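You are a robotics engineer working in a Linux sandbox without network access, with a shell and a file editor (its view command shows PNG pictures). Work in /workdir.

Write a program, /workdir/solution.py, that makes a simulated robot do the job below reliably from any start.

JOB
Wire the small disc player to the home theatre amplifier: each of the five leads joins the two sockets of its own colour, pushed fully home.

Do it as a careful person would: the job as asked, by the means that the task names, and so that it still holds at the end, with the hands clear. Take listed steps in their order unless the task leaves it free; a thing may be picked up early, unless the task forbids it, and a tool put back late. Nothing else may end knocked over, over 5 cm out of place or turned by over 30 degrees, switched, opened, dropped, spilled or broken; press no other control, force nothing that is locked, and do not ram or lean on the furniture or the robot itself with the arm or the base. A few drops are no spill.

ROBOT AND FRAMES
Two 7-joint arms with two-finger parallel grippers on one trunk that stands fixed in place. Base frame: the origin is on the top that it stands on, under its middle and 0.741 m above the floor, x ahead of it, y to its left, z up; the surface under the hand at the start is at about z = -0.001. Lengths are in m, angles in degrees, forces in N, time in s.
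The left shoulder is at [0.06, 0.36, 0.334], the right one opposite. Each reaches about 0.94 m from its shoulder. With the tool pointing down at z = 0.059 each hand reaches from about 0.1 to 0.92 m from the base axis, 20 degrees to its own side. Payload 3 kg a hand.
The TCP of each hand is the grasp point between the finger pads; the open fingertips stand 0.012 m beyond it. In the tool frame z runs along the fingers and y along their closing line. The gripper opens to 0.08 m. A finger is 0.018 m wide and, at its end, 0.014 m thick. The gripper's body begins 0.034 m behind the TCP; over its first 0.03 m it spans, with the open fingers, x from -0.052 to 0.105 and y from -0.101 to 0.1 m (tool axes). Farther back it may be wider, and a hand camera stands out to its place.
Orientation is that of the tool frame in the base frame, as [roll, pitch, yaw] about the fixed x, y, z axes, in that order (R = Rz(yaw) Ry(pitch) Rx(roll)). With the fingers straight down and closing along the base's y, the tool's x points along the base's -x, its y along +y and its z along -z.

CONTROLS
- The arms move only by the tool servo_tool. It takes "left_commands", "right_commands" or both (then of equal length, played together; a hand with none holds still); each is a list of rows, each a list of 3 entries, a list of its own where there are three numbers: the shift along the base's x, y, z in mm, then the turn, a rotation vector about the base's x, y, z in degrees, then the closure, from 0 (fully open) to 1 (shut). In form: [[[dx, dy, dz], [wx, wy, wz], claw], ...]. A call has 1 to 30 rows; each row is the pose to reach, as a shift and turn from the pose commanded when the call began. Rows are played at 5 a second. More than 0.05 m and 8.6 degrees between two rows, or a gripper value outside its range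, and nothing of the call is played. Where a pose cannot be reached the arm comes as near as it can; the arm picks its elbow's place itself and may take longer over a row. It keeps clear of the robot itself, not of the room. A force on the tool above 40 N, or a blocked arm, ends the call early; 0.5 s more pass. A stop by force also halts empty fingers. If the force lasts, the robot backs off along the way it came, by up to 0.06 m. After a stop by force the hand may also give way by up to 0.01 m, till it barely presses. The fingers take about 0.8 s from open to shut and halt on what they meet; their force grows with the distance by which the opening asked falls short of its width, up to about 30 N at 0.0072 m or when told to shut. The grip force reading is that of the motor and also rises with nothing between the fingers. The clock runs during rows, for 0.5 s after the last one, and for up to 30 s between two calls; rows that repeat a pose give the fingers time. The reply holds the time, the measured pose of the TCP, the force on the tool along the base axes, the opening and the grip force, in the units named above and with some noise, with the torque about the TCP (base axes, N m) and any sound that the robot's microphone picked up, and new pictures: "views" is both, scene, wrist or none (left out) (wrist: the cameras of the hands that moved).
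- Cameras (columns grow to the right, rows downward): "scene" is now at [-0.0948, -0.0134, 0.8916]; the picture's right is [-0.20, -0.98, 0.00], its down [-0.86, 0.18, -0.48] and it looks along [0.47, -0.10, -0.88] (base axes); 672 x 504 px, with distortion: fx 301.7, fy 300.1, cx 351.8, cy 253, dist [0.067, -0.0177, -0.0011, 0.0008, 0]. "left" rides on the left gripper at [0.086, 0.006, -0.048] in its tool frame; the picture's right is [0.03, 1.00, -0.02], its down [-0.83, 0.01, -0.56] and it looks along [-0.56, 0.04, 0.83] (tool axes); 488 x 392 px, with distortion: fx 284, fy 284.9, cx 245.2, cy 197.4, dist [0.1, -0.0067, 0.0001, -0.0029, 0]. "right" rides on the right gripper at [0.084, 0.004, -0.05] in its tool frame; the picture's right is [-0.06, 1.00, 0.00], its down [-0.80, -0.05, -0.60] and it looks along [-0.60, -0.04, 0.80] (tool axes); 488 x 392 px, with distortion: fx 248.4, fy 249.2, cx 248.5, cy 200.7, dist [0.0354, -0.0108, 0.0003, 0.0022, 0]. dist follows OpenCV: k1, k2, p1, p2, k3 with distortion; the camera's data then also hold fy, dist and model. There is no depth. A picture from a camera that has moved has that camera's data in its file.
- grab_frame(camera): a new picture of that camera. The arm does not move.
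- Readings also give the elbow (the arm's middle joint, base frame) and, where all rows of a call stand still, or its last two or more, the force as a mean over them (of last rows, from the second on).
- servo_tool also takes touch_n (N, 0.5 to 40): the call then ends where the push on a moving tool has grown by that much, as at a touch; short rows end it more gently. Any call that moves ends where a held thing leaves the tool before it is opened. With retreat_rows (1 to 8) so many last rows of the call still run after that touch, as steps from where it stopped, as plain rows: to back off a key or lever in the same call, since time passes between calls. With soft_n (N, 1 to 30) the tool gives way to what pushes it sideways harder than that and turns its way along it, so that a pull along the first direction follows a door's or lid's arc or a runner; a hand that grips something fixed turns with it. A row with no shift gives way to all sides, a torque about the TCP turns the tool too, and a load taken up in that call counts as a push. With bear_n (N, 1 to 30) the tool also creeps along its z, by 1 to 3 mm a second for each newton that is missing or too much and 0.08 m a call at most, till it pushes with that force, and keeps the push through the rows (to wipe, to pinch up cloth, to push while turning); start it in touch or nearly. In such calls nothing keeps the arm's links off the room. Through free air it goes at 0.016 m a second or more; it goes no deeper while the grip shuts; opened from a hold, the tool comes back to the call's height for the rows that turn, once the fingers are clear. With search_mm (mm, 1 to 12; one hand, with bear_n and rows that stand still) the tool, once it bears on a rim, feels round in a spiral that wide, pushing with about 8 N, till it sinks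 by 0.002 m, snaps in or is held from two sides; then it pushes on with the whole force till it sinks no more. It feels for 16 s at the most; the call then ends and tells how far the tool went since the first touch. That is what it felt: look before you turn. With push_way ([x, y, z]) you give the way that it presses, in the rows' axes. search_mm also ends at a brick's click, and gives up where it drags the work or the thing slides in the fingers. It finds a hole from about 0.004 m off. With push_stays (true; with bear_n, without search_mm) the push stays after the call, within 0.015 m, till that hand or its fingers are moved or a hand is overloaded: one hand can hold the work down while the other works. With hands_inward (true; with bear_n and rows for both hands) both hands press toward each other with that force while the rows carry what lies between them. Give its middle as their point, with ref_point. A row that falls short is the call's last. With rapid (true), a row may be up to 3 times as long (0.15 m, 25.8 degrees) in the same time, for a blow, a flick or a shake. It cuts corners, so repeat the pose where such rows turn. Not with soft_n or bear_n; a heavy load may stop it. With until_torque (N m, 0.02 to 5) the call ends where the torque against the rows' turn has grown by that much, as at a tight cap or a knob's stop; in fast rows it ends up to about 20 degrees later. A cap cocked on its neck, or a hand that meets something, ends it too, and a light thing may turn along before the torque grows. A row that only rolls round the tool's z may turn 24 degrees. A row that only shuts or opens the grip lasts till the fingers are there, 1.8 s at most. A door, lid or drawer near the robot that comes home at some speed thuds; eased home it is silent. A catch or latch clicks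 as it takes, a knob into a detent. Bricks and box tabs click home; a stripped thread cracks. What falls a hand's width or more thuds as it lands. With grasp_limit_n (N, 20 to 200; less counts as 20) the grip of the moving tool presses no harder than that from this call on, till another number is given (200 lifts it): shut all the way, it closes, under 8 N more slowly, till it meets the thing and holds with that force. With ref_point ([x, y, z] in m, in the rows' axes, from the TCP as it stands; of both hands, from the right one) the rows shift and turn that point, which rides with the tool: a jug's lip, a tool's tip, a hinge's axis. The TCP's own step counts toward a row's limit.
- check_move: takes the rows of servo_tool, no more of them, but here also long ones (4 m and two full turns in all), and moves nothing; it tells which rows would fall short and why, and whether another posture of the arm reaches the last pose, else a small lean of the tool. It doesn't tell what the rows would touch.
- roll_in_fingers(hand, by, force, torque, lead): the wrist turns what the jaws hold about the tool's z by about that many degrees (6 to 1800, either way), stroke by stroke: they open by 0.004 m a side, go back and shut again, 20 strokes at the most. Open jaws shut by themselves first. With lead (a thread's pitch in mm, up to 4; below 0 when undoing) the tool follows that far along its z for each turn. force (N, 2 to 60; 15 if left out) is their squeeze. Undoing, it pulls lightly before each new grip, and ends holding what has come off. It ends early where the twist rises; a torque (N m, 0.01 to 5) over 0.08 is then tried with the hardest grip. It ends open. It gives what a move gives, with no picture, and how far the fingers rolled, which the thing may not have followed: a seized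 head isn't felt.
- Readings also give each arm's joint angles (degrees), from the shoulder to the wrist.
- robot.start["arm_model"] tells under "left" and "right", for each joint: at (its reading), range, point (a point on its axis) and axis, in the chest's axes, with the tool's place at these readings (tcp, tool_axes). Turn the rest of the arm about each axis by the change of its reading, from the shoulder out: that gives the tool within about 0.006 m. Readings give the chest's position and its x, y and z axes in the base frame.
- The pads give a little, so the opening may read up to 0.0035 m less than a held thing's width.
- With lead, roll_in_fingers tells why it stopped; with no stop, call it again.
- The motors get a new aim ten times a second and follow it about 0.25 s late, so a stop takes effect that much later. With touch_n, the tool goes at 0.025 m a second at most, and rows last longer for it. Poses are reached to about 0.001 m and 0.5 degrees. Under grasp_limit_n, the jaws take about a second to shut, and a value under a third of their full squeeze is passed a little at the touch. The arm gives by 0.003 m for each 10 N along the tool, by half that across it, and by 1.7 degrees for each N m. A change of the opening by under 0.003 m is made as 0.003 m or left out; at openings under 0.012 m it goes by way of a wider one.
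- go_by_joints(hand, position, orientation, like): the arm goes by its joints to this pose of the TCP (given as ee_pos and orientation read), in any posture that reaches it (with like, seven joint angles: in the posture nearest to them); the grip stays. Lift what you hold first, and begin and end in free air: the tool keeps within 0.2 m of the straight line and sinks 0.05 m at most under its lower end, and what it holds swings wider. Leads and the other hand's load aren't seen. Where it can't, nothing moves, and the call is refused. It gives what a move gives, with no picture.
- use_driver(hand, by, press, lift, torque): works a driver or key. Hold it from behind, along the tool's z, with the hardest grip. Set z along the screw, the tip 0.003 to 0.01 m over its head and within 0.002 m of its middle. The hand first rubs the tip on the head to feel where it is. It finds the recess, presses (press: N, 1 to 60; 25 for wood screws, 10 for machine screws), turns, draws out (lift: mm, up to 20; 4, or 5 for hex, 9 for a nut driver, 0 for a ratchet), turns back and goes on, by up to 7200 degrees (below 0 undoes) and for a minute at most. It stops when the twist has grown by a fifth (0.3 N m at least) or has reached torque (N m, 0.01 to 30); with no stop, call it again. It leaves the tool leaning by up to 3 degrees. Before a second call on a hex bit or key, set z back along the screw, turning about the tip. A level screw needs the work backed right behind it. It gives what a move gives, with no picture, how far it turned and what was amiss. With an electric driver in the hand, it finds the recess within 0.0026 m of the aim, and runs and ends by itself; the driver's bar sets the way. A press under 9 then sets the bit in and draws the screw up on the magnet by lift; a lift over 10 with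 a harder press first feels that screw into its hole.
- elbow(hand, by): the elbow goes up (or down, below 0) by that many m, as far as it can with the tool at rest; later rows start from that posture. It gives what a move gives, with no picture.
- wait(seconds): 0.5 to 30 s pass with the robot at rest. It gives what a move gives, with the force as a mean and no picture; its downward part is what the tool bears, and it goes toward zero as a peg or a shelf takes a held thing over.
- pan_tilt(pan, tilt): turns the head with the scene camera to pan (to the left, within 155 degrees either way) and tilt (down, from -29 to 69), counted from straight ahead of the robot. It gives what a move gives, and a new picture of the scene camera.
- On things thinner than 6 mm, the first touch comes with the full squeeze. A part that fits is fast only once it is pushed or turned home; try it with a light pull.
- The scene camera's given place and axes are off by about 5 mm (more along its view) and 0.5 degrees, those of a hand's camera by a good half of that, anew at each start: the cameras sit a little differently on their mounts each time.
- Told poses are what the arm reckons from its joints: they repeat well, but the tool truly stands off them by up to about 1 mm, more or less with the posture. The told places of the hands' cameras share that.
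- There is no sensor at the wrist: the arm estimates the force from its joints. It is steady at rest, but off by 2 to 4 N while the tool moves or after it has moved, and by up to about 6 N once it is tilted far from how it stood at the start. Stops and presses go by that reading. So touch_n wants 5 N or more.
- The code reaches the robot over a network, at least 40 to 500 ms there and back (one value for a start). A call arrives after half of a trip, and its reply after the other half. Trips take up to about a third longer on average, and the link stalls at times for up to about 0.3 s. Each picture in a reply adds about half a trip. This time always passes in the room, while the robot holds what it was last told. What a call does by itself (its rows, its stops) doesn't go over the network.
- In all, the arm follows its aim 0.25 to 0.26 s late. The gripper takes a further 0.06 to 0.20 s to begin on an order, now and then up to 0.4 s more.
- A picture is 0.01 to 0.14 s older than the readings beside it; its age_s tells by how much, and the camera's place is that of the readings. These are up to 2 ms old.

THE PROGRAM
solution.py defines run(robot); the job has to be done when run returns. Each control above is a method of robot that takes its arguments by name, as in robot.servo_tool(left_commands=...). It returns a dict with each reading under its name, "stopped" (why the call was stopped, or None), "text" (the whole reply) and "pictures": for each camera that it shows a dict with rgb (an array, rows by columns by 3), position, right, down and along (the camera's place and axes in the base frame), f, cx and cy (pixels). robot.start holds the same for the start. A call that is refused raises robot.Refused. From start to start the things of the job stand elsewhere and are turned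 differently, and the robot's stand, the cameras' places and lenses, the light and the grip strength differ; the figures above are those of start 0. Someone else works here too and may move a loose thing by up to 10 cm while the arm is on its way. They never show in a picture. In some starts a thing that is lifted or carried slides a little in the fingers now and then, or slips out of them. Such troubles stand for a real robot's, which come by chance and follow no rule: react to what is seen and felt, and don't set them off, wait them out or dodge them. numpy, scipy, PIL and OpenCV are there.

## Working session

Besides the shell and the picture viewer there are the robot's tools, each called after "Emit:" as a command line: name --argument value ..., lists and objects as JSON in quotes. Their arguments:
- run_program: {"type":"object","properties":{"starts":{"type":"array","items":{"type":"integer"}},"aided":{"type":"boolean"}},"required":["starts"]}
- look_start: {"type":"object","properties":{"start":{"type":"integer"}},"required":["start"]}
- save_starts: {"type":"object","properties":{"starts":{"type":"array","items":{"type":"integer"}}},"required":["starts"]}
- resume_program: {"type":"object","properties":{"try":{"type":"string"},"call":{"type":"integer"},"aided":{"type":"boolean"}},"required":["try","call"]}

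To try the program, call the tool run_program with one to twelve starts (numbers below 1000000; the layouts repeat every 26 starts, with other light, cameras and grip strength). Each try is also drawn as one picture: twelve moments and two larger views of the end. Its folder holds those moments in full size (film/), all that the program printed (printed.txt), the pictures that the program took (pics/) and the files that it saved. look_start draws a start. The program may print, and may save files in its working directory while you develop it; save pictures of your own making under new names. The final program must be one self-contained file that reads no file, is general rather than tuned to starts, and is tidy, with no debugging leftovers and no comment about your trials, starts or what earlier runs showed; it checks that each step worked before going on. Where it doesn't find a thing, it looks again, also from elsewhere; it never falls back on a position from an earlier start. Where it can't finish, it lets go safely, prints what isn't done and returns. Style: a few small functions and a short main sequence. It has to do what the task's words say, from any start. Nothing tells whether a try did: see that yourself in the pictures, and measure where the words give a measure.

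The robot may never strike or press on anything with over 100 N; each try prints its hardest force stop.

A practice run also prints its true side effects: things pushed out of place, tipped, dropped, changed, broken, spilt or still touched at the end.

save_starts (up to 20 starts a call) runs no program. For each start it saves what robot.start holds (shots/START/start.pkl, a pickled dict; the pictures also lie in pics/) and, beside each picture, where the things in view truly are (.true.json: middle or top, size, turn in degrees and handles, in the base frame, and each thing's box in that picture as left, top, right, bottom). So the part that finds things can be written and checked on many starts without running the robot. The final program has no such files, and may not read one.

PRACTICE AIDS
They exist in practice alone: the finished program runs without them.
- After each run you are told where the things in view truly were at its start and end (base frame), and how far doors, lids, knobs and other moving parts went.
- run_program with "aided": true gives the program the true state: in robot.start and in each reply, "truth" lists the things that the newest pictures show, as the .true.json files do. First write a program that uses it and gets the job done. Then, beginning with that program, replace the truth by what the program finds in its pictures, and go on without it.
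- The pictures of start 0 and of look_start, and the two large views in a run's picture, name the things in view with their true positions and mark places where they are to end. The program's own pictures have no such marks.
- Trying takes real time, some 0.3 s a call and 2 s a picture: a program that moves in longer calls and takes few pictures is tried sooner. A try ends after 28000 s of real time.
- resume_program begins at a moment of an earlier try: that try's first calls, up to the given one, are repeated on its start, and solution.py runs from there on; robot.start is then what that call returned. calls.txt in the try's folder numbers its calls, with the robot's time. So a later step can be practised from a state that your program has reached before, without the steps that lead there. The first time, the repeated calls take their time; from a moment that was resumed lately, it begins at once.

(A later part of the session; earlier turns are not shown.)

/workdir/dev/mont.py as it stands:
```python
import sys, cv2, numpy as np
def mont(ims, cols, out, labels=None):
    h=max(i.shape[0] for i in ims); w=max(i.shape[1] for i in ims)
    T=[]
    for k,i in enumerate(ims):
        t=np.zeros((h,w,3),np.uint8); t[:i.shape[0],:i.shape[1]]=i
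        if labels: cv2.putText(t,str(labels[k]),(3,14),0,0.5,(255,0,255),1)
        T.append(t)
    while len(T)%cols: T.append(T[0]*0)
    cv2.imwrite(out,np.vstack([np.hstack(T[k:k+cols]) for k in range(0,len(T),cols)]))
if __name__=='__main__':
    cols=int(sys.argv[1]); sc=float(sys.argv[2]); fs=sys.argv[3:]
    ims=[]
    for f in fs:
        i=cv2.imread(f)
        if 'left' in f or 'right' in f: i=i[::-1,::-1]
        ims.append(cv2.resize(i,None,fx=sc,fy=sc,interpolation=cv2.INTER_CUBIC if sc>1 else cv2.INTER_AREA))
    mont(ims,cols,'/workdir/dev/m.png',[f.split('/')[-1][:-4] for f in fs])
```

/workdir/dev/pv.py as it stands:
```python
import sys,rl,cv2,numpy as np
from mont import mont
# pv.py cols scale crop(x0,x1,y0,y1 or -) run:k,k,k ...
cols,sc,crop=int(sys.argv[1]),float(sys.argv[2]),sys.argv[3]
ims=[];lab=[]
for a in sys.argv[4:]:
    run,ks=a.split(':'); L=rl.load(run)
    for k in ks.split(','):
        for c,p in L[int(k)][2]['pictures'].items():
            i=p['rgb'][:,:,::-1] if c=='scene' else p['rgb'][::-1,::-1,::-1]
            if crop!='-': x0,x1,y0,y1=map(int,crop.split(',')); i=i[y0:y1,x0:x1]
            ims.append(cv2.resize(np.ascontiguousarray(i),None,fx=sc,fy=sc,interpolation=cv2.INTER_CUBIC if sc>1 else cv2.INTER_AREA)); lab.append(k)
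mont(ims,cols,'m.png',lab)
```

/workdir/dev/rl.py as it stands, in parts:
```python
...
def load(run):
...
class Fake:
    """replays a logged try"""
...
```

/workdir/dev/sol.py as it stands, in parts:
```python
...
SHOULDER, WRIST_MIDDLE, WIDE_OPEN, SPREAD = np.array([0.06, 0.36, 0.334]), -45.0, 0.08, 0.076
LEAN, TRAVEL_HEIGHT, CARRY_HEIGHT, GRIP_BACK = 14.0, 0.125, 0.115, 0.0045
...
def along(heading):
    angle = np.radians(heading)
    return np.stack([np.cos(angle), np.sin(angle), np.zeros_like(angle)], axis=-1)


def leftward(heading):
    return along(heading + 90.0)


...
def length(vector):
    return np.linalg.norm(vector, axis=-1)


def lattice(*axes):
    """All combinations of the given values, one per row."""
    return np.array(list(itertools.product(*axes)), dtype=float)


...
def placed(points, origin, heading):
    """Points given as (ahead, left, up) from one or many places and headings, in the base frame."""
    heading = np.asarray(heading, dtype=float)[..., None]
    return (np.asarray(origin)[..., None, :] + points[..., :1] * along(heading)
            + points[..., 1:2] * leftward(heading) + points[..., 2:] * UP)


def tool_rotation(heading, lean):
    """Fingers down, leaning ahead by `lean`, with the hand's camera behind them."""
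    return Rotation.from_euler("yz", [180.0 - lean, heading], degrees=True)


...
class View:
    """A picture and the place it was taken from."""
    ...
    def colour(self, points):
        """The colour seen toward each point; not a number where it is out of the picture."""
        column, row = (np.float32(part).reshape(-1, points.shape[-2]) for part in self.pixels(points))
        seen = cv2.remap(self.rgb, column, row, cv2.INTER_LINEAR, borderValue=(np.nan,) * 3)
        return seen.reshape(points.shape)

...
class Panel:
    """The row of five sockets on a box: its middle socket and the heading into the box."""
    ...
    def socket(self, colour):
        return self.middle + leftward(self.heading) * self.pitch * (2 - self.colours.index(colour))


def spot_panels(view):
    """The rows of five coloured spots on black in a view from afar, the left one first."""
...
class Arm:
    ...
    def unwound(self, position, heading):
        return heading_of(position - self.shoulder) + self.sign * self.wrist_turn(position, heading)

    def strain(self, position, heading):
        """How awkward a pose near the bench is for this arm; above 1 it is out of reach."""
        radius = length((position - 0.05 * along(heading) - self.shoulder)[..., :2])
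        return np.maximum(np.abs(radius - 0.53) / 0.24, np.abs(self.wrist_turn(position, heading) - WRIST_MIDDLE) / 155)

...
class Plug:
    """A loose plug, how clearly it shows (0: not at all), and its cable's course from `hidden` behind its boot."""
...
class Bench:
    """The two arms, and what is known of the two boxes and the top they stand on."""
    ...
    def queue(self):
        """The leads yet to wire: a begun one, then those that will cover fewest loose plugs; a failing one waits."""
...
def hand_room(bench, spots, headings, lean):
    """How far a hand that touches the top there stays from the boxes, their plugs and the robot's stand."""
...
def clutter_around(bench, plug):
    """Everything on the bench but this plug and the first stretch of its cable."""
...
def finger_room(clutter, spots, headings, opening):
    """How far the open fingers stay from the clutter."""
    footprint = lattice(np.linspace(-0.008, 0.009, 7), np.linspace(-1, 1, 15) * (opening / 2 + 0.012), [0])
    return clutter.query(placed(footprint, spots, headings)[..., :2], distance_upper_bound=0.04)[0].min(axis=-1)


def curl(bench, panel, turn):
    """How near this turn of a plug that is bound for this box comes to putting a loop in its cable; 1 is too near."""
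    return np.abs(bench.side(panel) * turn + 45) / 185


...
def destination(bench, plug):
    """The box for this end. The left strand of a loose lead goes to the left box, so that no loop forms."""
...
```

View /workdir/dev/m.png

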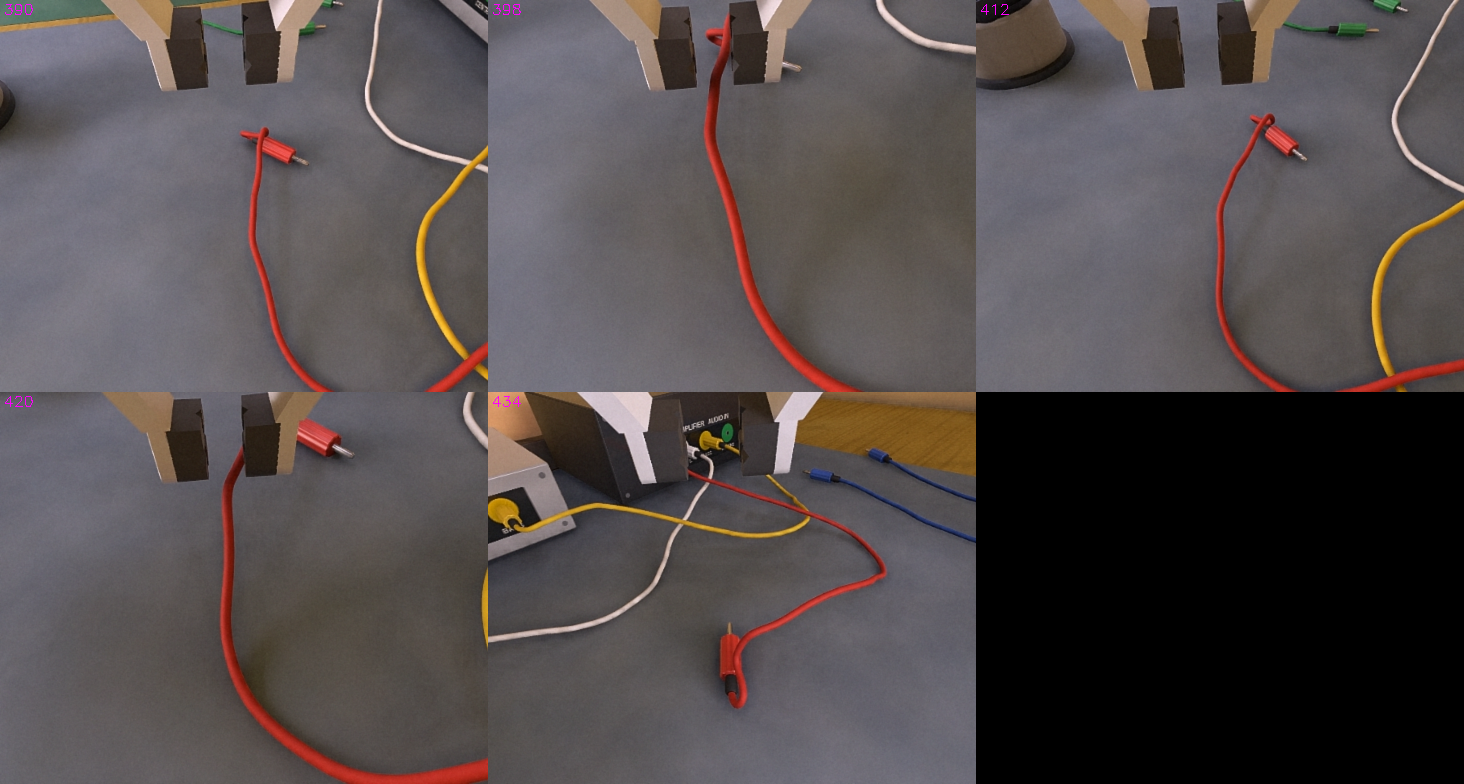

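```bash
cd /workdir/dev && python3 pl.py 1.5 034_start67@9,10,11,12,14,16,23,27,32
```

```text
(no output)
```

View /workdir/dev/m.png

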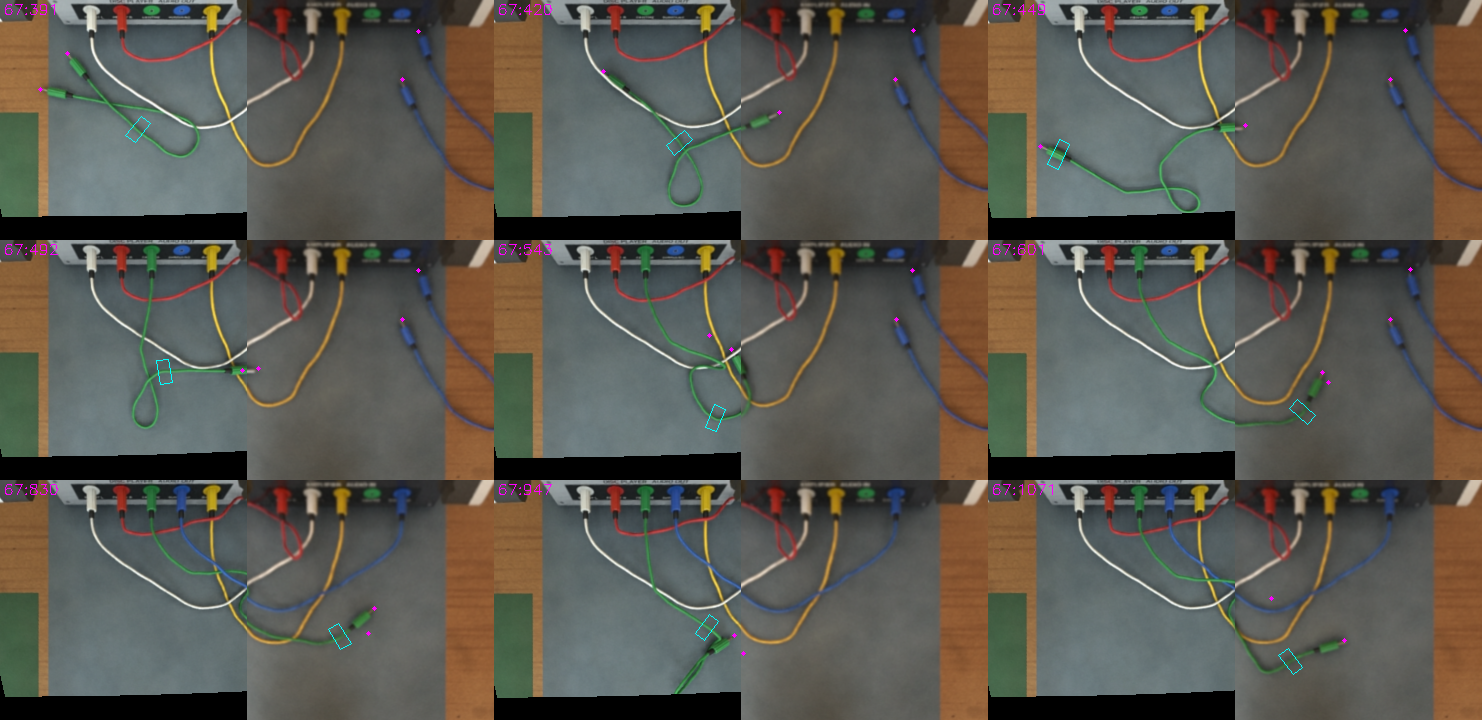

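```bash
cd /workdir/dev && cat t10.py; cat rl.py; ls *.py | tr '\n' ' '
```

```text
# t10.py run k,k,..: redo the survey+plan offline for logged surveys, drawing cable points
import sys,rl,cv2,numpy as np,time
import sol; from sol import *
from mont import mont
sol.raise_hands=lambda b,*a:None
ims=[];lab=[]
for arg in sys.argv[1:]:
  run,ks=arg.split(':'); L=rl.load(run); rob=rl.Fake(L); b=Bench(rob)
  notes=[(k,x[3]) for k,x in enumerate(L) if x[0]=='note']
  G=[];prev=-99
  for k,x in enumerate(L):
    if x[0]=='grab_frame' and 'survey' in x[3]:
        if k-prev>5 or len(G[-1])==6: G.append([])
        G[-1].append(k); prev=k
  for cyc in map(int,ks.split(',')):
    g=G[cyc]; k=g[1]
    N=next((x for j,x in notes if k<j<g[-1]+3),None)
    if N is None:
        N=[x for j,x in notes if j<k][-1]; f=N['panels'][0]['filled']|N['panels'][1]['filled']
        for p in N['panels']: p['filled']=f
    b.panels=[Panel(**p) for p in N['panels']]; b.top=N['top']; b.tried={c:[] for c in COLOURS}
    for a,kk in zip(b.arms,(g[::2],g[1::2])):
        def look(a=a,kk=[kk[0]]+kk+kk[-1:]*3): rob.k=kk.pop(0)-2; return Arm.look(a)
        a.look=look
    V=[a.look() for a in b.arms]
    t=time.time(); survey(b); t1=time.time(); st=next_step(b); t2=time.time()
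    if st is None: print(run,cyc,'NO STEP'); continue
    st[2].arm.position=st[2].spot; st[2].arm.heading=st[2].arm.unwound(st[2].spot,st[2].heading); k=cyc
    cell=0.0014; c=b.point(0,0,AXIS_HEIGHT); A=np.arange(0.02,-0.34,-cell); B=np.arange(0.37,-0.37,-cell)
    g=placed(lattice(A,B,[0]),c,b.heading).reshape(len(A),len(B),3)
    i=[np.nan_to_num(v.colour(g)) for v in V]; i[0][:,len(B)//2:]=i[1][:,len(B)//2:]; im=np.ascontiguousarray((i[0]*0.7).astype(np.uint8)[:,:,::-1])
    px=lambda P:np.round(np.stack([(0.37-(P-c)@leftward(b.heading))/cell,(0.02-(P-c)@along(b.heading))/cell],-1)).astype(np.int32)
    for col,bgr in zip(COLOURS,((0,0,255),(0,255,0),(255,120,0),(0,255,255),(255,255,255))):
      for x,y in px(b.cables[col]):
        if 0<=y<im.shape[0] and 0<=x<im.shape[1]: im[y:y+2,x:x+2]=bgr
    for p in b.plugs:
        cv2.polylines(im,[px(p.cable)],False,(0,0,0),1)
        cv2.putText(im,"PA"[destination(b,p) is b.panels[1]],tuple(map(int,px(p.middle+0.03*along(p.heading)))),0,0.4,(255,255,255)); gr=min(possible_grips(b,p,destination(b,p)),key=lambda g:g.cost,default=None)
        if gr is None: continue
        w=gr.opening/2+0.012
        cv2.polylines(im,[px(placed(np.array([[-.008,-w,0],[.01,-w,0],[.01,w,0],[-.008,w,0]]),gr.spot,gr.heading))],True,(255,255,0) if gr.cost<5.5 else (255,0,255),1+(p is st[0]))
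        gr=st[2]
        if (gr.slack or gr.halfway) and p is st[0]:
            s,h=free_place(b,p,st[1],gr); cv2.arrowedLine(im,tuple(map(int,px(s))),tuple(map(int,px(s+min(gr.slack,MOST_SLACK)*along(h)))),(0,128,255),2)
    ims.append(im); lab.append(f'{run[9:]}:{k}'); print(lab[-1],st[0].colour,round(st[2].cost,1),st[2].halfway,st[2].arm.side,st[2].about,'%.0f+%.0fs'%(t1-t,t2-t1),end=' | ')
mont(ims,3,'m.png',lab)
import pickle,glob,zlib,cv2,numpy as np
def load(run):
    run=run if '/' in run else '/workdir/runs/'+run
    L=pickle.load(open(run+'/log.pkl','rb')); M={}
    for f in glob.glob(run+'/pics/*.png'):
        i=np.ascontiguousarray(cv2.imread(f)[:,:,::-1]); M[zlib.crc32(i.tobytes())]=(i,f)
    for n,kw,r,st in L:
        if isinstance(r,dict):
            for c,p in r['pictures'].items(): p['rgb'],p['file']=M[p['crc']]
    return L
class Fake:
    """replays a logged try"""
    class Refused(Exception): pass
    def __init__(s,L): s.L=L; s.start=L[0][2]; s.k=0
    def __getattr__(s,name):
        def g(**kw):
            s.k+=1
            if s.k>=len(s.L) or s.L[s.k][0]!=name: raise SystemExit(f'replay diverged at {s.k} {name}')
            r=s.L[s.k][2]
            if isinstance(r,str): raise s.Refused(r)
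            return r
        return g
base.py cam.py dbg.py dbg2.py ed.py fresh.py ft.py ih.py lay.py mkres.py mont.py ph.py pl.py pr.py pu.py pv.py res.py rl.py sol.py st.py sv.py t1.py t10.py t11.py t12.py t13.py t14.py t15.py t16.py t17.py t18.py t19.py t2.py t20.py t21.py t22.py t23.py t24.py t25.py t3.py t4.py t5.py t6.py t7.py t8.py t9.py x1.py x2.py x3.py x4.py x5.py x6.py x7.py x8.py x9.py 
```

```bash
cd /workdir/dev && cat > t26.py <<'E'
import sys,rl,numpy as np
from sol import *
run,cs=sys.argv[1].split(':'); L=rl.load(run); b=Bench(rl.Fake(L))
notes=[x[3] for x in L if x[0]=='note']
for c in map(int,cs.split(',')):
    N=notes[c]; b.panels=[Panel(**p) for p in N['panels']]; b.top=N['top']; b.tried=N['tried']; b.cables=N['cables']; b.plugs=[Plug(**p) for p in N['plugs']]
    print(c,[ (p.middle.round(3),round(p.heading)) for p in b.panels])
    for p in b.plugs:
        if p.quality and p.colour==b.queue()[0]:
            pan=destination(b,p); spot=p.middle-GRIP_BACK*along(p.heading); goal=pan.socket(p.colour)-0.05*along(pan.heading),pan.heading
            print(' ',p.colour,p.middle.round(3),round(p.heading),'room %.4f hand %.3f'%(finger_room(clutter_around(b,p),spot,p.heading,0.018),hand_room(b,spot,p.heading,LEAN)),[(a.side,'%.2f %.2f %.2f'%(a.strain(spot,p.heading),a.strain(*goal),curl(b,pan,a.unwound(*goal)-a.unwound(spot,p.heading)))) for a in b.arms])
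E
python3 t26.py 034_start67:16,17,23,24,25,26,32,33
```

```text
16 [(array([ 0.476, -0.028,  0.039]), 13), (array([ 0.54 , -0.312,  0.037]), 13)]
  green [ 0.36  -0.328 -0.002] -11 room 0.0057 hand 0.067 [('left', '0.79 1.26 0.11'), ('right', '1.17 0.57 0.11')]
17 [(array([ 0.476, -0.029,  0.038]), 13), (array([ 0.54 , -0.312,  0.037]), 13)]
  green [ 0.342 -0.377 -0.002] -51 room inf hand 0.065 [('left', '0.87 1.26 0.10'), ('right', '1.17 0.57 0.10')]
23 [(array([ 0.476, -0.029,  0.039]), 13), (array([ 0.54 , -0.312,  0.037]), 13)]
  green [ 0.383 -0.376 -0.002] -37 room 0.0371 hand 0.039 [('left', '0.94 1.26 0.03'), ('right', '1.04 0.57 0.03')]
24 [(array([ 0.476, -0.029,  0.038]), 14), (array([ 0.54 , -0.312,  0.037]), 13)]
  green [ 0.3   -0.339 -0.002] -50 room inf hand 0.023 [('left', '0.66 1.26 0.10'), ('right', '1.32 0.57 0.10')]
25 [(array([ 0.476, -0.029,  0.039]), 13), (array([ 0.54 , -0.312,  0.037]), 13)]
  green [ 0.32  -0.349 -0.002] -46 room 0.0382 hand 0.041 [('left', '0.73 1.26 0.08'), ('right', '1.26 0.57 0.08')]
26 [(array([ 0.476, -0.028,  0.039]), 13), (array([ 0.541, -0.312,  0.037]), 13)]
  green [ 0.314 -0.325 -0.002] -40 room 0.0205 hand 0.029 [('left', '0.64 1.26 0.05'), ('right', '1.28 0.57 0.05')]
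32 [(array([ 0.476, -0.029,  0.038]), 13), (array([ 0.54 , -0.312,  0.037]), 13)]
  green [ 0.338 -0.354 -0.002] -58 room 0.0368 hand 0.060 [('left', '0.76 1.26 0.14'), ('right', '1.15 0.57 0.14')]
33 [(array([ 0.476, -0.029,  0.038]), 13), (array([ 0.541, -0.312,  0.037]), 13)]
  green [ 0.387 -0.387 -0.002] -68 room inf hand 0.031 [('left', '0.96 1.26 0.20'), ('right', '0.93 0.57 0.20')]
```

```bash
cd /workdir/dev && python3 - <<'E'
import pickle,numpy as np
L=pickle.load(open('../runs/034_start67/log.pkl','rb'))
m=L[0][2]['arm_model']['right']
print(m)
import glob
from sol import *
rows=[]
for f in sorted(glob.glob('../runs/03*/log.pkl')+glob.glob('../runs/02*/log.pkl')):
    L=pickle.load(open(f,'rb'))
    for k,(n,kw,r,st) in enumerate(L):
        if isinstance(r,dict) and 'press' in st:
            h='left' if 'left_commands' in kw else 'right'; s=1 if h=='left' else -1
            p=np.array(r[h+'_ee_pos']); R=Rotation.from_euler('xyz',r[h+'_orientation'],degrees=True)
            z=R.as_matrix()[:,2]
            rad=length((p-0.2*z-SHOULDER*(1,s,1))[:2])
            rows.append((round(rad,3),f[8:20],k,h,r[h+'_joint angles'] if h+'_joint angles' in r else [v for kk,v in r.items() if 'joint' in kk and h in kk],r[h+'_wrist_force']))
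rows.sort()
for r in rows[:8]+rows[-8:]: print(r)
E
```

```text
{'at': [1.8, -47.95, -8.59, 160.02, -6.97, 67.87, -1.32], 'range': [[-164.0, 164.0], [-99.0, 99.0], [-164.0, 164.0], [6.0, 174.0], [-164.0, 164.0], [-33.0, 179.0], [-209.0, 119.0]], 'point': [[0.06, -0.36, 0.0], [0.06, -0.36, 0.0], [-0.1745, -0.3674, 0.2117], [-0.1195, -0.378, 0.2723], [0.2666, -0.3971, 0.2027], [0.2666, -0.3971, 0.2027], [0.3543, -0.3992, 0.0955]], 'axis': [[0.0, 0.0, 1.0], [-0.0314, 0.9995, 0.0], [-0.7422, -0.0233, 0.6698], [0.069, 0.9914, 0.111], [0.9253, -0.022, -0.3786], [0.0233, 0.9997, -0.0013], [-0.0021, -0.0012, -1.0]], 'slides': [False, False, False, False, False, False, False], 'tcp': [0.3541, -0.3994, -0.0045], 'tool_axes': [[-1.0, 0.0002, 0.0021], [0.0002, 1.0, -0.0012], [-0.0021, -0.0012, -1.0]]}
(np.float64(0.291), '034_start51/', 500, 'left', [84.8, 25.6, -24.5, 150.5, 126.8, 13.2, -126.9], [1.0, 2.0, -1.7])
(np.float64(0.292), '031_start30/', 30, 'right', [60.6, 23.1, -15.2, 149.2, 130.7, 8.8, -133.1], [0.1, -1.5, 0.6])
(np.float64(0.293), '034_start56/', 30, 'right', [52.9, 22.9, -8.8, 147.8, 135.5, 6.0, -138.6], [-0.2, -0.7, 1.0])
(np.float64(0.294), '023_start13/', 719, 'left', [-38.6, -41.9, 122.8, 159.6, 98.2, 34.7, 34.5], [-0.5, 2.0, 3.8])
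(np.float64(0.295), '032_start41/', 698, 'right', [-8.4, 22.1, 7.9, 158.6, 83.6, -3.2, -170.1], [1.4, 0.9, 2.8])
(np.float64(0.298), '032_start40/', 612, 'right', [63.0, 23.9, -11.0, 146.2, 138.0, 5.1, -132.0], [-1.1, -0.6, 1.2])
(np.float64(0.299), '023_start11/', 760, 'right', [66.2, 21.5, -15.7, 153.8, 109.0, 15.7, -149.9], [0.4, -0.3, 2.3])
(np.float64(0.299), '032_start49/', 635, 'right', [26.2, 29.3, 30.0, 164.3, 32.9, -28.6, -27.6], [-0.1, -0.8, 0.7])
(np.float64(0.759), '031_start29/', 430, 'left', [77.8, 68.2, -23.2, 63.1, 26.8, 53.6, 7.2], [-1.4, 0.1, 0.5])
(np.float64(0.761), '023_start11/', 113, 'right', [65.1, 62.7, -8.4, 65.0, -8.6, 50.0, 84.8], [1.4, 2.0, -2.0])
(np.float64(0.762), '023_start11/', 112, 'right', [65.1, 62.7, -8.1, 64.9, -8.3, 50.1, 84.5], [-13.7, 4.3, -0.5])
(np.float64(0.762), '031_start29/', 720, 'left', [65.7, 65.9, -0.4, 62.7, 0.3, 51.4, 20.0], [-1.4, 0.9, 1.3])
(np.float64(0.766), '034_start67/', 647, 'left', [68.2, 67.1, -2.0, 60.4, 2.5, 52.6, 19.0], [-1.1, 0.1, 0.5])
(np.float64(0.767), '034_start67/', 839, 'left', [68.8, 67.3, -1.8, 60.1, 2.1, 52.8, 20.8], [-0.9, 1.7, -1.5])
(np.float64(0.768), '031_start29/', 635, 'left', [66.1, 67.6, 0.6, 59.4, -0.6, 53.0, 22.2], [-1.3, -0.5, 1.5])
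(np.float64(0.786), '034_start56/', 78, 'left', [59.5, 72.9, 5.3, 48.2, -5.8, 59.2, 19.1], [-2.3, -0.4, 0.8])
```

```bash
cd /workdir/dev && cat > t27.py <<'E'
import pickle,numpy as np
from sol import *
from scipy.optimize import least_squares
L=pickle.load(open('../runs/034_start67/log.pkl','rb'))
m=L[0][2]['arm_model']['right']
at=np.array(m['at']);rg=np.array(m['range']);P=np.array(m['point']);A=np.array(m['axis']);tcp=np.array(m['tcp']);TA=np.array(m['tool_axes']).T
def fk(q):
    R=np.eye(3);t=np.zeros(3);el=None
    for i in range(7):
        if i==3: el=R@P[3]+t
        Ri=Rotation.from_rotvec(A[i]/np.linalg.norm(A[i])*(q[i]-at[i]),degrees=True).as_matrix()
        t=t+R@(P[i]-Ri@P[i]);R=R@Ri
    return R@tcp+t+(0,0,0.334),R@TA,el+(0,0,0.334)
r=L[300][2] if 'right_ee_pos' in L[300][2] else L[301][2]
print(fk(np.array([v for k,v in r.items() if 'joint' in k and 'right' in k][0]))[0],r['right_ee_pos'])
sh=SHOULDER*(1,-1,1)
for lean in (14,0):
  for h in (-90,-60,-30,0,30,60,90,135,180):
    out=[];q=at.copy(); q[6]=-h
    for rad in np.arange(0.36,0.14,-0.02):
        pos=np.array([sh[0]+rad,sh[1],0.012])+0.05*along(h); Rt=tool_rotation(h,lean)
        def f(q):
            p,R,el=fk(q); return np.r_[(p-pos)*1000,(Rotation.from_matrix(R)*Rt.inv()).as_rotvec(degrees=True)*3,(el[1]-sh[1])*3]
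        s=least_squares(f,np.clip(q,rg[:,0]+1.1,rg[:,1]-1.1),bounds=(rg[:,0]+1,rg[:,1]-1)); q=s.x
        out.append('%.2f:%.0f(%.0f)'%(rad,np.linalg.norm(s.fun[:6]),q[3]))
    print(lean,h,' '.join(out))
E
python3 t27.py
```

```text
[ 0.43863398 -0.35216191  0.25209646] [0.4387, -0.3523, 0.2524]
14 -90 0.36:0(157) 0.34:0(161) 0.32:0(164) 0.30:0(167) 0.28:0(158) 0.26:0(164) 0.24:0(169) 0.22:0(173) 0.20:7(173) 0.18:16(173) 0.16:25(173)
14 -60 0.36:0(151) 0.34:0(148) 0.32:0(154) 0.30:0(159) 0.28:0(164) 0.26:0(169) 0.24:0(172) 0.22:6(173) 0.20:15(173) 0.18:24(173) 0.16:33(173)
14 -30 0.36:0(150) 0.34:0(156) 0.32:0(160) 0.30:0(164) 0.28:0(168) 0.26:0(171) 0.24:4(173) 0.22:13(173) 0.20:21(173) 0.18:30(173) 0.16:39(173)
14 0 0.36:0(157) 0.34:0(160) 0.32:0(163) 0.30:0(166) 0.28:0(169) 0.26:0(172) 0.24:6(173) 0.22:15(173) 0.20:24(173) 0.18:33(173) 0.16:41(173)
14 30 0.36:0(138) 0.34:0(139) 0.32:0(141) 0.30:0(143) 0.28:0(146) 0.26:0(149) 0.24:0(152) 0.22:0(156) 0.20:0(159) 0.18:0(162) 0.16:0(166)
14 60 0.36:0(147) 0.34:0(148) 0.32:0(149) 0.30:0(150) 0.28:0(152) 0.26:0(154) 0.24:0(156) 0.22:0(158) 0.20:0(161) 0.18:0(164) 0.16:0(166)
14 90 0.36:0(153) 0.34:0(155) 0.32:0(157) 0.30:0(158) 0.28:0(160) 0.26:0(161) 0.24:0(162) 0.22:0(163) 0.20:0(164) 0.18:0(167) 0.16:0(170)
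14 135 0.36:0(158) 0.34:0(161) 0.32:0(164) 0.30:0(167) 0.28:0(169) 0.26:0(171) 0.24:0(172) 0.22:0(172) 0.20:0(173) 0.18:9(173) 0.16:19(173)
14 180 0.36:0(160) 0.34:0(163) 0.32:0(167) 0.30:0(170) 0.28:0(173) 0.26:0(173) 0.24:0(173) 0.22:1(173) 0.20:0(156) 0.18:0(159) 0.16:0(162)
0 -90 0.36:4(154) 0.34:7(157) 0.32:9(160) 0.30:12(162) 0.28:15(165) 0.26:18(167) 0.24:21(170) 0.22:24(172) 0.20:28(173) 0.18:33(173) 0.16:39(173)
0 -60 0.36:0(151) 0.34:0(153) 0.32:0(155) 0.30:0(157) 0.28:0(158) 0.26:1(160) 0.24:5(162) 0.22:0(166) 0.20:0(169) 0.18:0(171) 0.16:2(173)
0 -30 0.36:0(152) 0.34:0(155) 0.32:0(158) 0.30:0(161) 0.28:0(164) 0.26:0(165) 0.24:0(162) 0.22:0(173) 0.20:0(173) 0.18:0(173) 0.16:6(173)
0 0 0.36:0(151) 0.34:0(154) 0.32:0(158) 0.30:0(161) 0.28:0(164) 0.26:0(167) 0.24:0(171) 0.22:0(173) 0.20:0(173) 0.18:0(173) 0.16:4(173)
0 30 0.36:0(152) 0.34:0(155) 0.32:0(158) 0.30:0(161) 0.28:0(164) 0.26:0(165) 0.24:0(162) 0.22:0(173) 0.20:0(173) 0.18:0(173) 0.16:6(173)
0 60 0.36:0(154) 0.34:0(157) 0.32:0(160) 0.30:0(162) 0.28:0(163) 0.26:0(161) 0.24:0(158) 0.22:0(156) 0.20:0(157) 0.18:0(158) 0.16:0(161)
0 90 0.36:0(158) 0.34:0(160) 0.32:0(162) 0.30:0(162) 0.28:0(161) 0.26:0(158) 0.24:0(157) 0.22:0(158) 0.20:0(160) 0.18:0(162) 0.16:0(165)
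0 135 0.36:0(163) 0.34:0(164) 0.32:0(162) 0.30:0(157) 0.28:0(155) 0.26:0(156) 0.24:0(158) 0.22:0(160) 0.20:0(163) 0.18:0(166) 0.16:0(169)
0 180 0.36:0(167) 0.34:0(171) 0.32:0(173) 0.30:5(173) 0.28:17(173) 0.26:29(173) 0.24:39(173) 0.22:49(173) 0.20:57(173) 0.18:64(173) 0.16:70(173)
```

```bash
cd /workdir/dev && python3 pl.py 1.5 034_start39@0,6,7,8,9,10,11,12,13
```

```text
(no output)
```

View /workdir/dev/m.png

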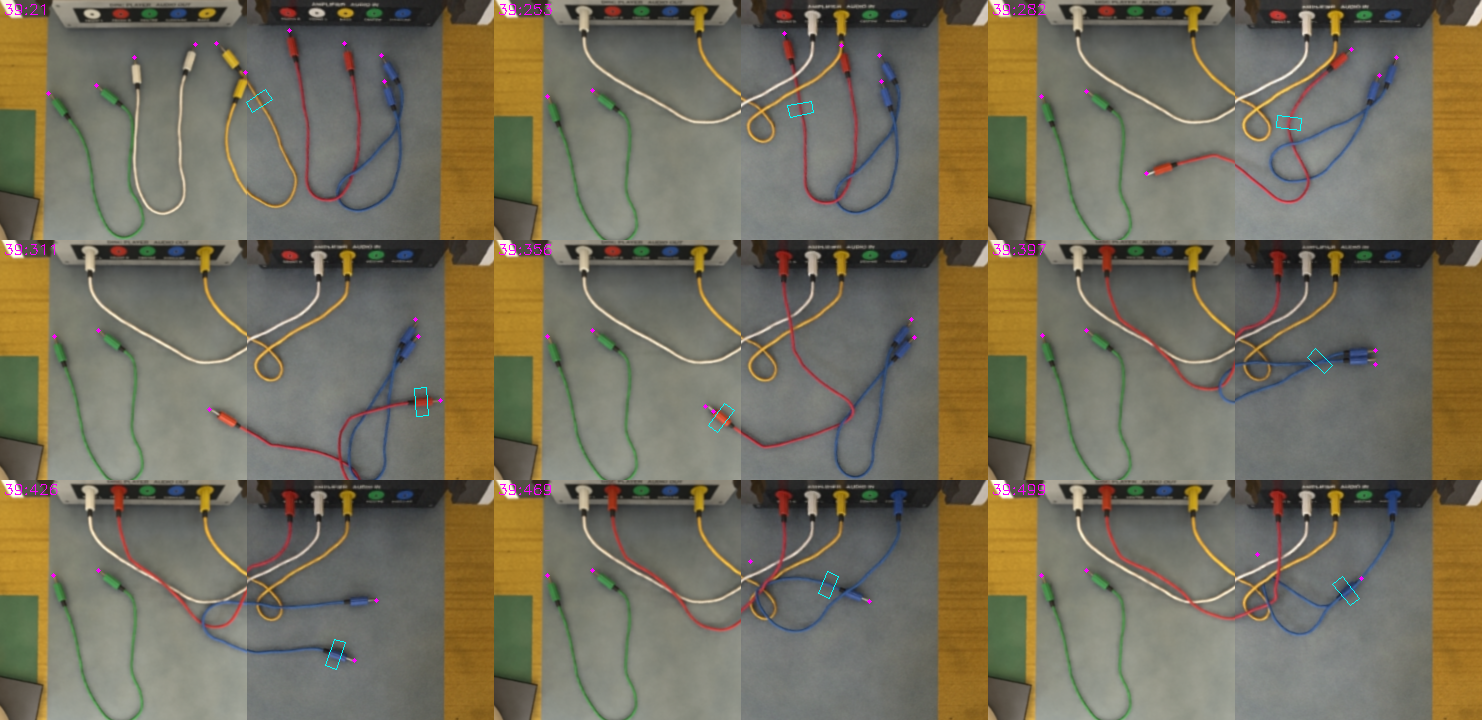

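```bash
cd /workdir/dev && cat t25.py; python3 t25.py 034_start56; for f in ../runs/0[23]*/log.txt; do grep -m2 'FIT.*0.055' $f | sed -E 's/.*\[(.*)\] 0.055.*/\1/' | awk -v f=$f '{m=9;for(i=1;i<=NF;i++)if($i<m)m=$i; print m,f}'; done | sort -n | head -8; ls ../shots | wc -l
```

```text
import sys,rl,numpy as np
import sol; from sol import *
np.set_printoptions(precision=3,suppress=True)
L=rl.load(sys.argv[1]); print(spot_panels(View(L[0][2]['pictures']['scene'])))
[Panel(middle=array([ 0.434, -0.015,  0.036]), heading=np.float64(32.25), pitch=0.038, colours=(), filled=set(), home=set()), Panel(middle=array([ 0.56 , -0.203,  0.036]), heading=np.float64(33.75), pitch=0.038, colours=(), filled=set(), home=set())]
0.21 ../runs/034_start56/log.txt
0.71 ../runs/023_start11/log.txt
0.79 ../runs/023_start11/log.txt
0.8 ../runs/031_start27/log.txt
0.84 ../runs/024_start21/log.txt
0.85 ../runs/034_start94/log.txt
0.86 ../runs/023_start13/log.txt
0.87 ../runs/024_start13/log.txt
33
```

View /workdir/dev/m.png

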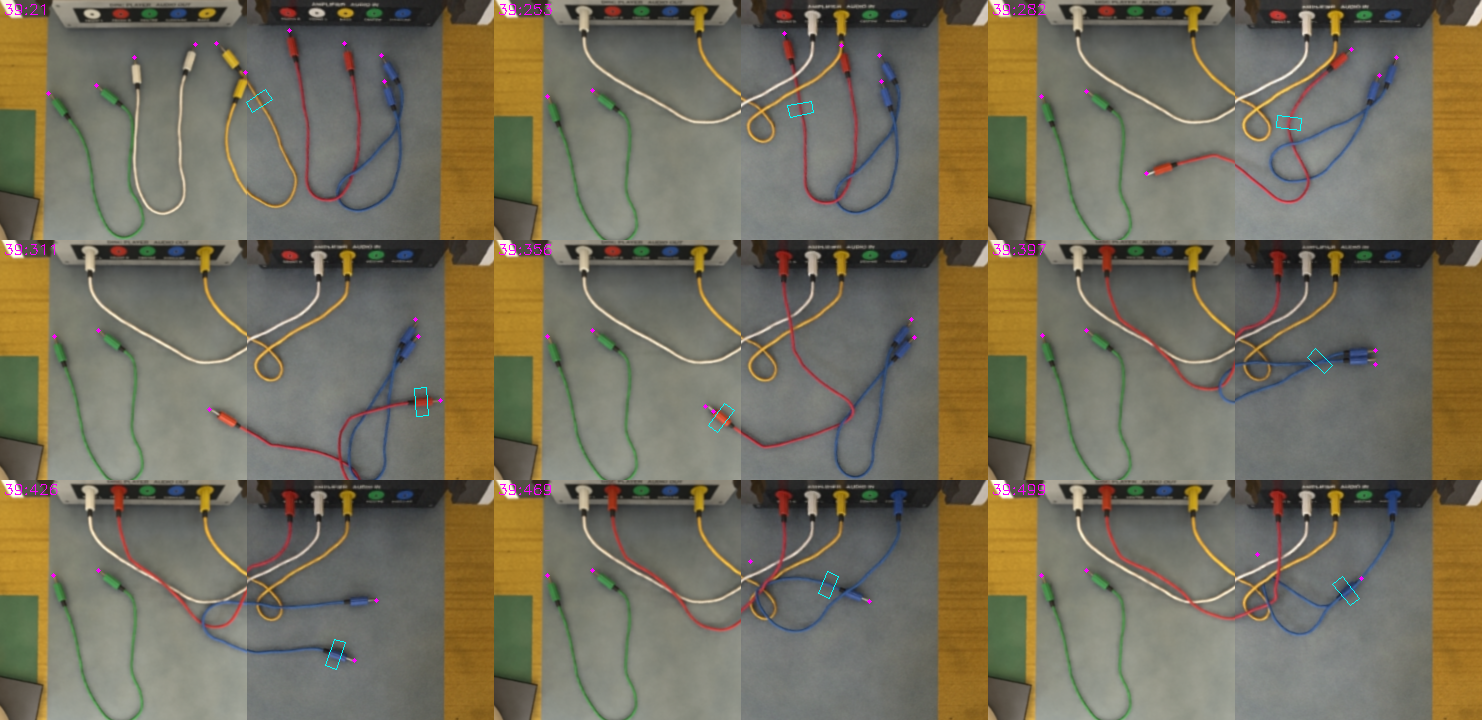

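```bash
cd /workdir/dev && python3 pv.py 1 1.0 - 034_start56:0 && python3 -c "
import cv2,rl
L=rl.load('034_start56'); i=L[0][2]['pictures']['scene']['rgb'][:,:,::-1]; cv2.imwrite('m.png',cv2.resize(i[80:400,140:560],None,fx=2,fy=2,interpolation=cv2.INTER_CUBIC))"
```

```text
(no output)
```

View /workdir/dev/m.png

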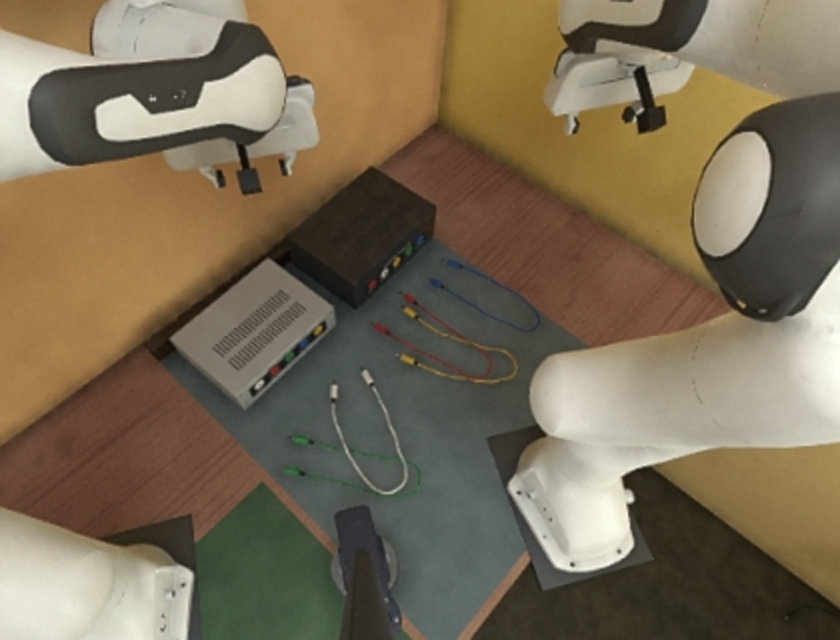

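```bash
cd /workdir/dev && cat > t28.py <<'E'
import sys,rl,numpy as np,glob,pickle
import sol; from sol import *
np.set_printoptions(precision=3,suppress=True,linewidth=200)
L=rl.load('034_start56'); view=View(L[0][2]['pictures']['scene'])
c=sol.climb
S=[]
def cl(score,*a):
    S.append(score); r=c(score,*a); print(r); return r
sol.climb=cl
P=spot_panels(view); p=P[0]
g=np.array([*(p.middle+0.076*leftward(p.heading)),p.heading,0.038])
pose,q=c(S[0],g+lattice(np.arange(-.01,.011,.002),np.arange(-.01,.011,.002),[0],[-3,0,3],[0]),[0.002, 0.002, 0, 1.5, 0.001],3); print(pose,q)
row = lattice([0], np.linspace(2.5, -2.5, 11), [0])
for po in (pose,np.array([*p.middle,p.heading,.038])):
    print(view.colour(placed(row*po[4],po[:3],po[3])).round().T)
E
python3 t28.py
```

```text
(array([ 0.56 , -0.203,  0.036, 33.75 ,  0.037]), 1.4284989833831787)
(array([ 0.434, -0.015,  0.036, 32.25 ,  0.036]), 0.8456949591636658)
[ 0.392  0.047  0.036 35.25   0.037] 1.5122883319854736
[[ 34. 145.  33. 101.  28.  50.  24.  44.  26. 121.  46.]
 [ 34. 143.  30.  47.  30.  81.  29.  58.  28. 103.  44.]
 [ 29. 129.  26.  43.  24.  51.  26.  80.  25.  54.  33.]]
[[ 36.  52.  26.  45.  27. 117.  58. 102.  44.  42.  25.]
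 [ 36.  84.  31.  59.  28. 100.  56. 103.  48.  47.  25.]
 [ 31.  53.  27.  81.  25.  53.  48.  96.  46.  46.  24.]]
```

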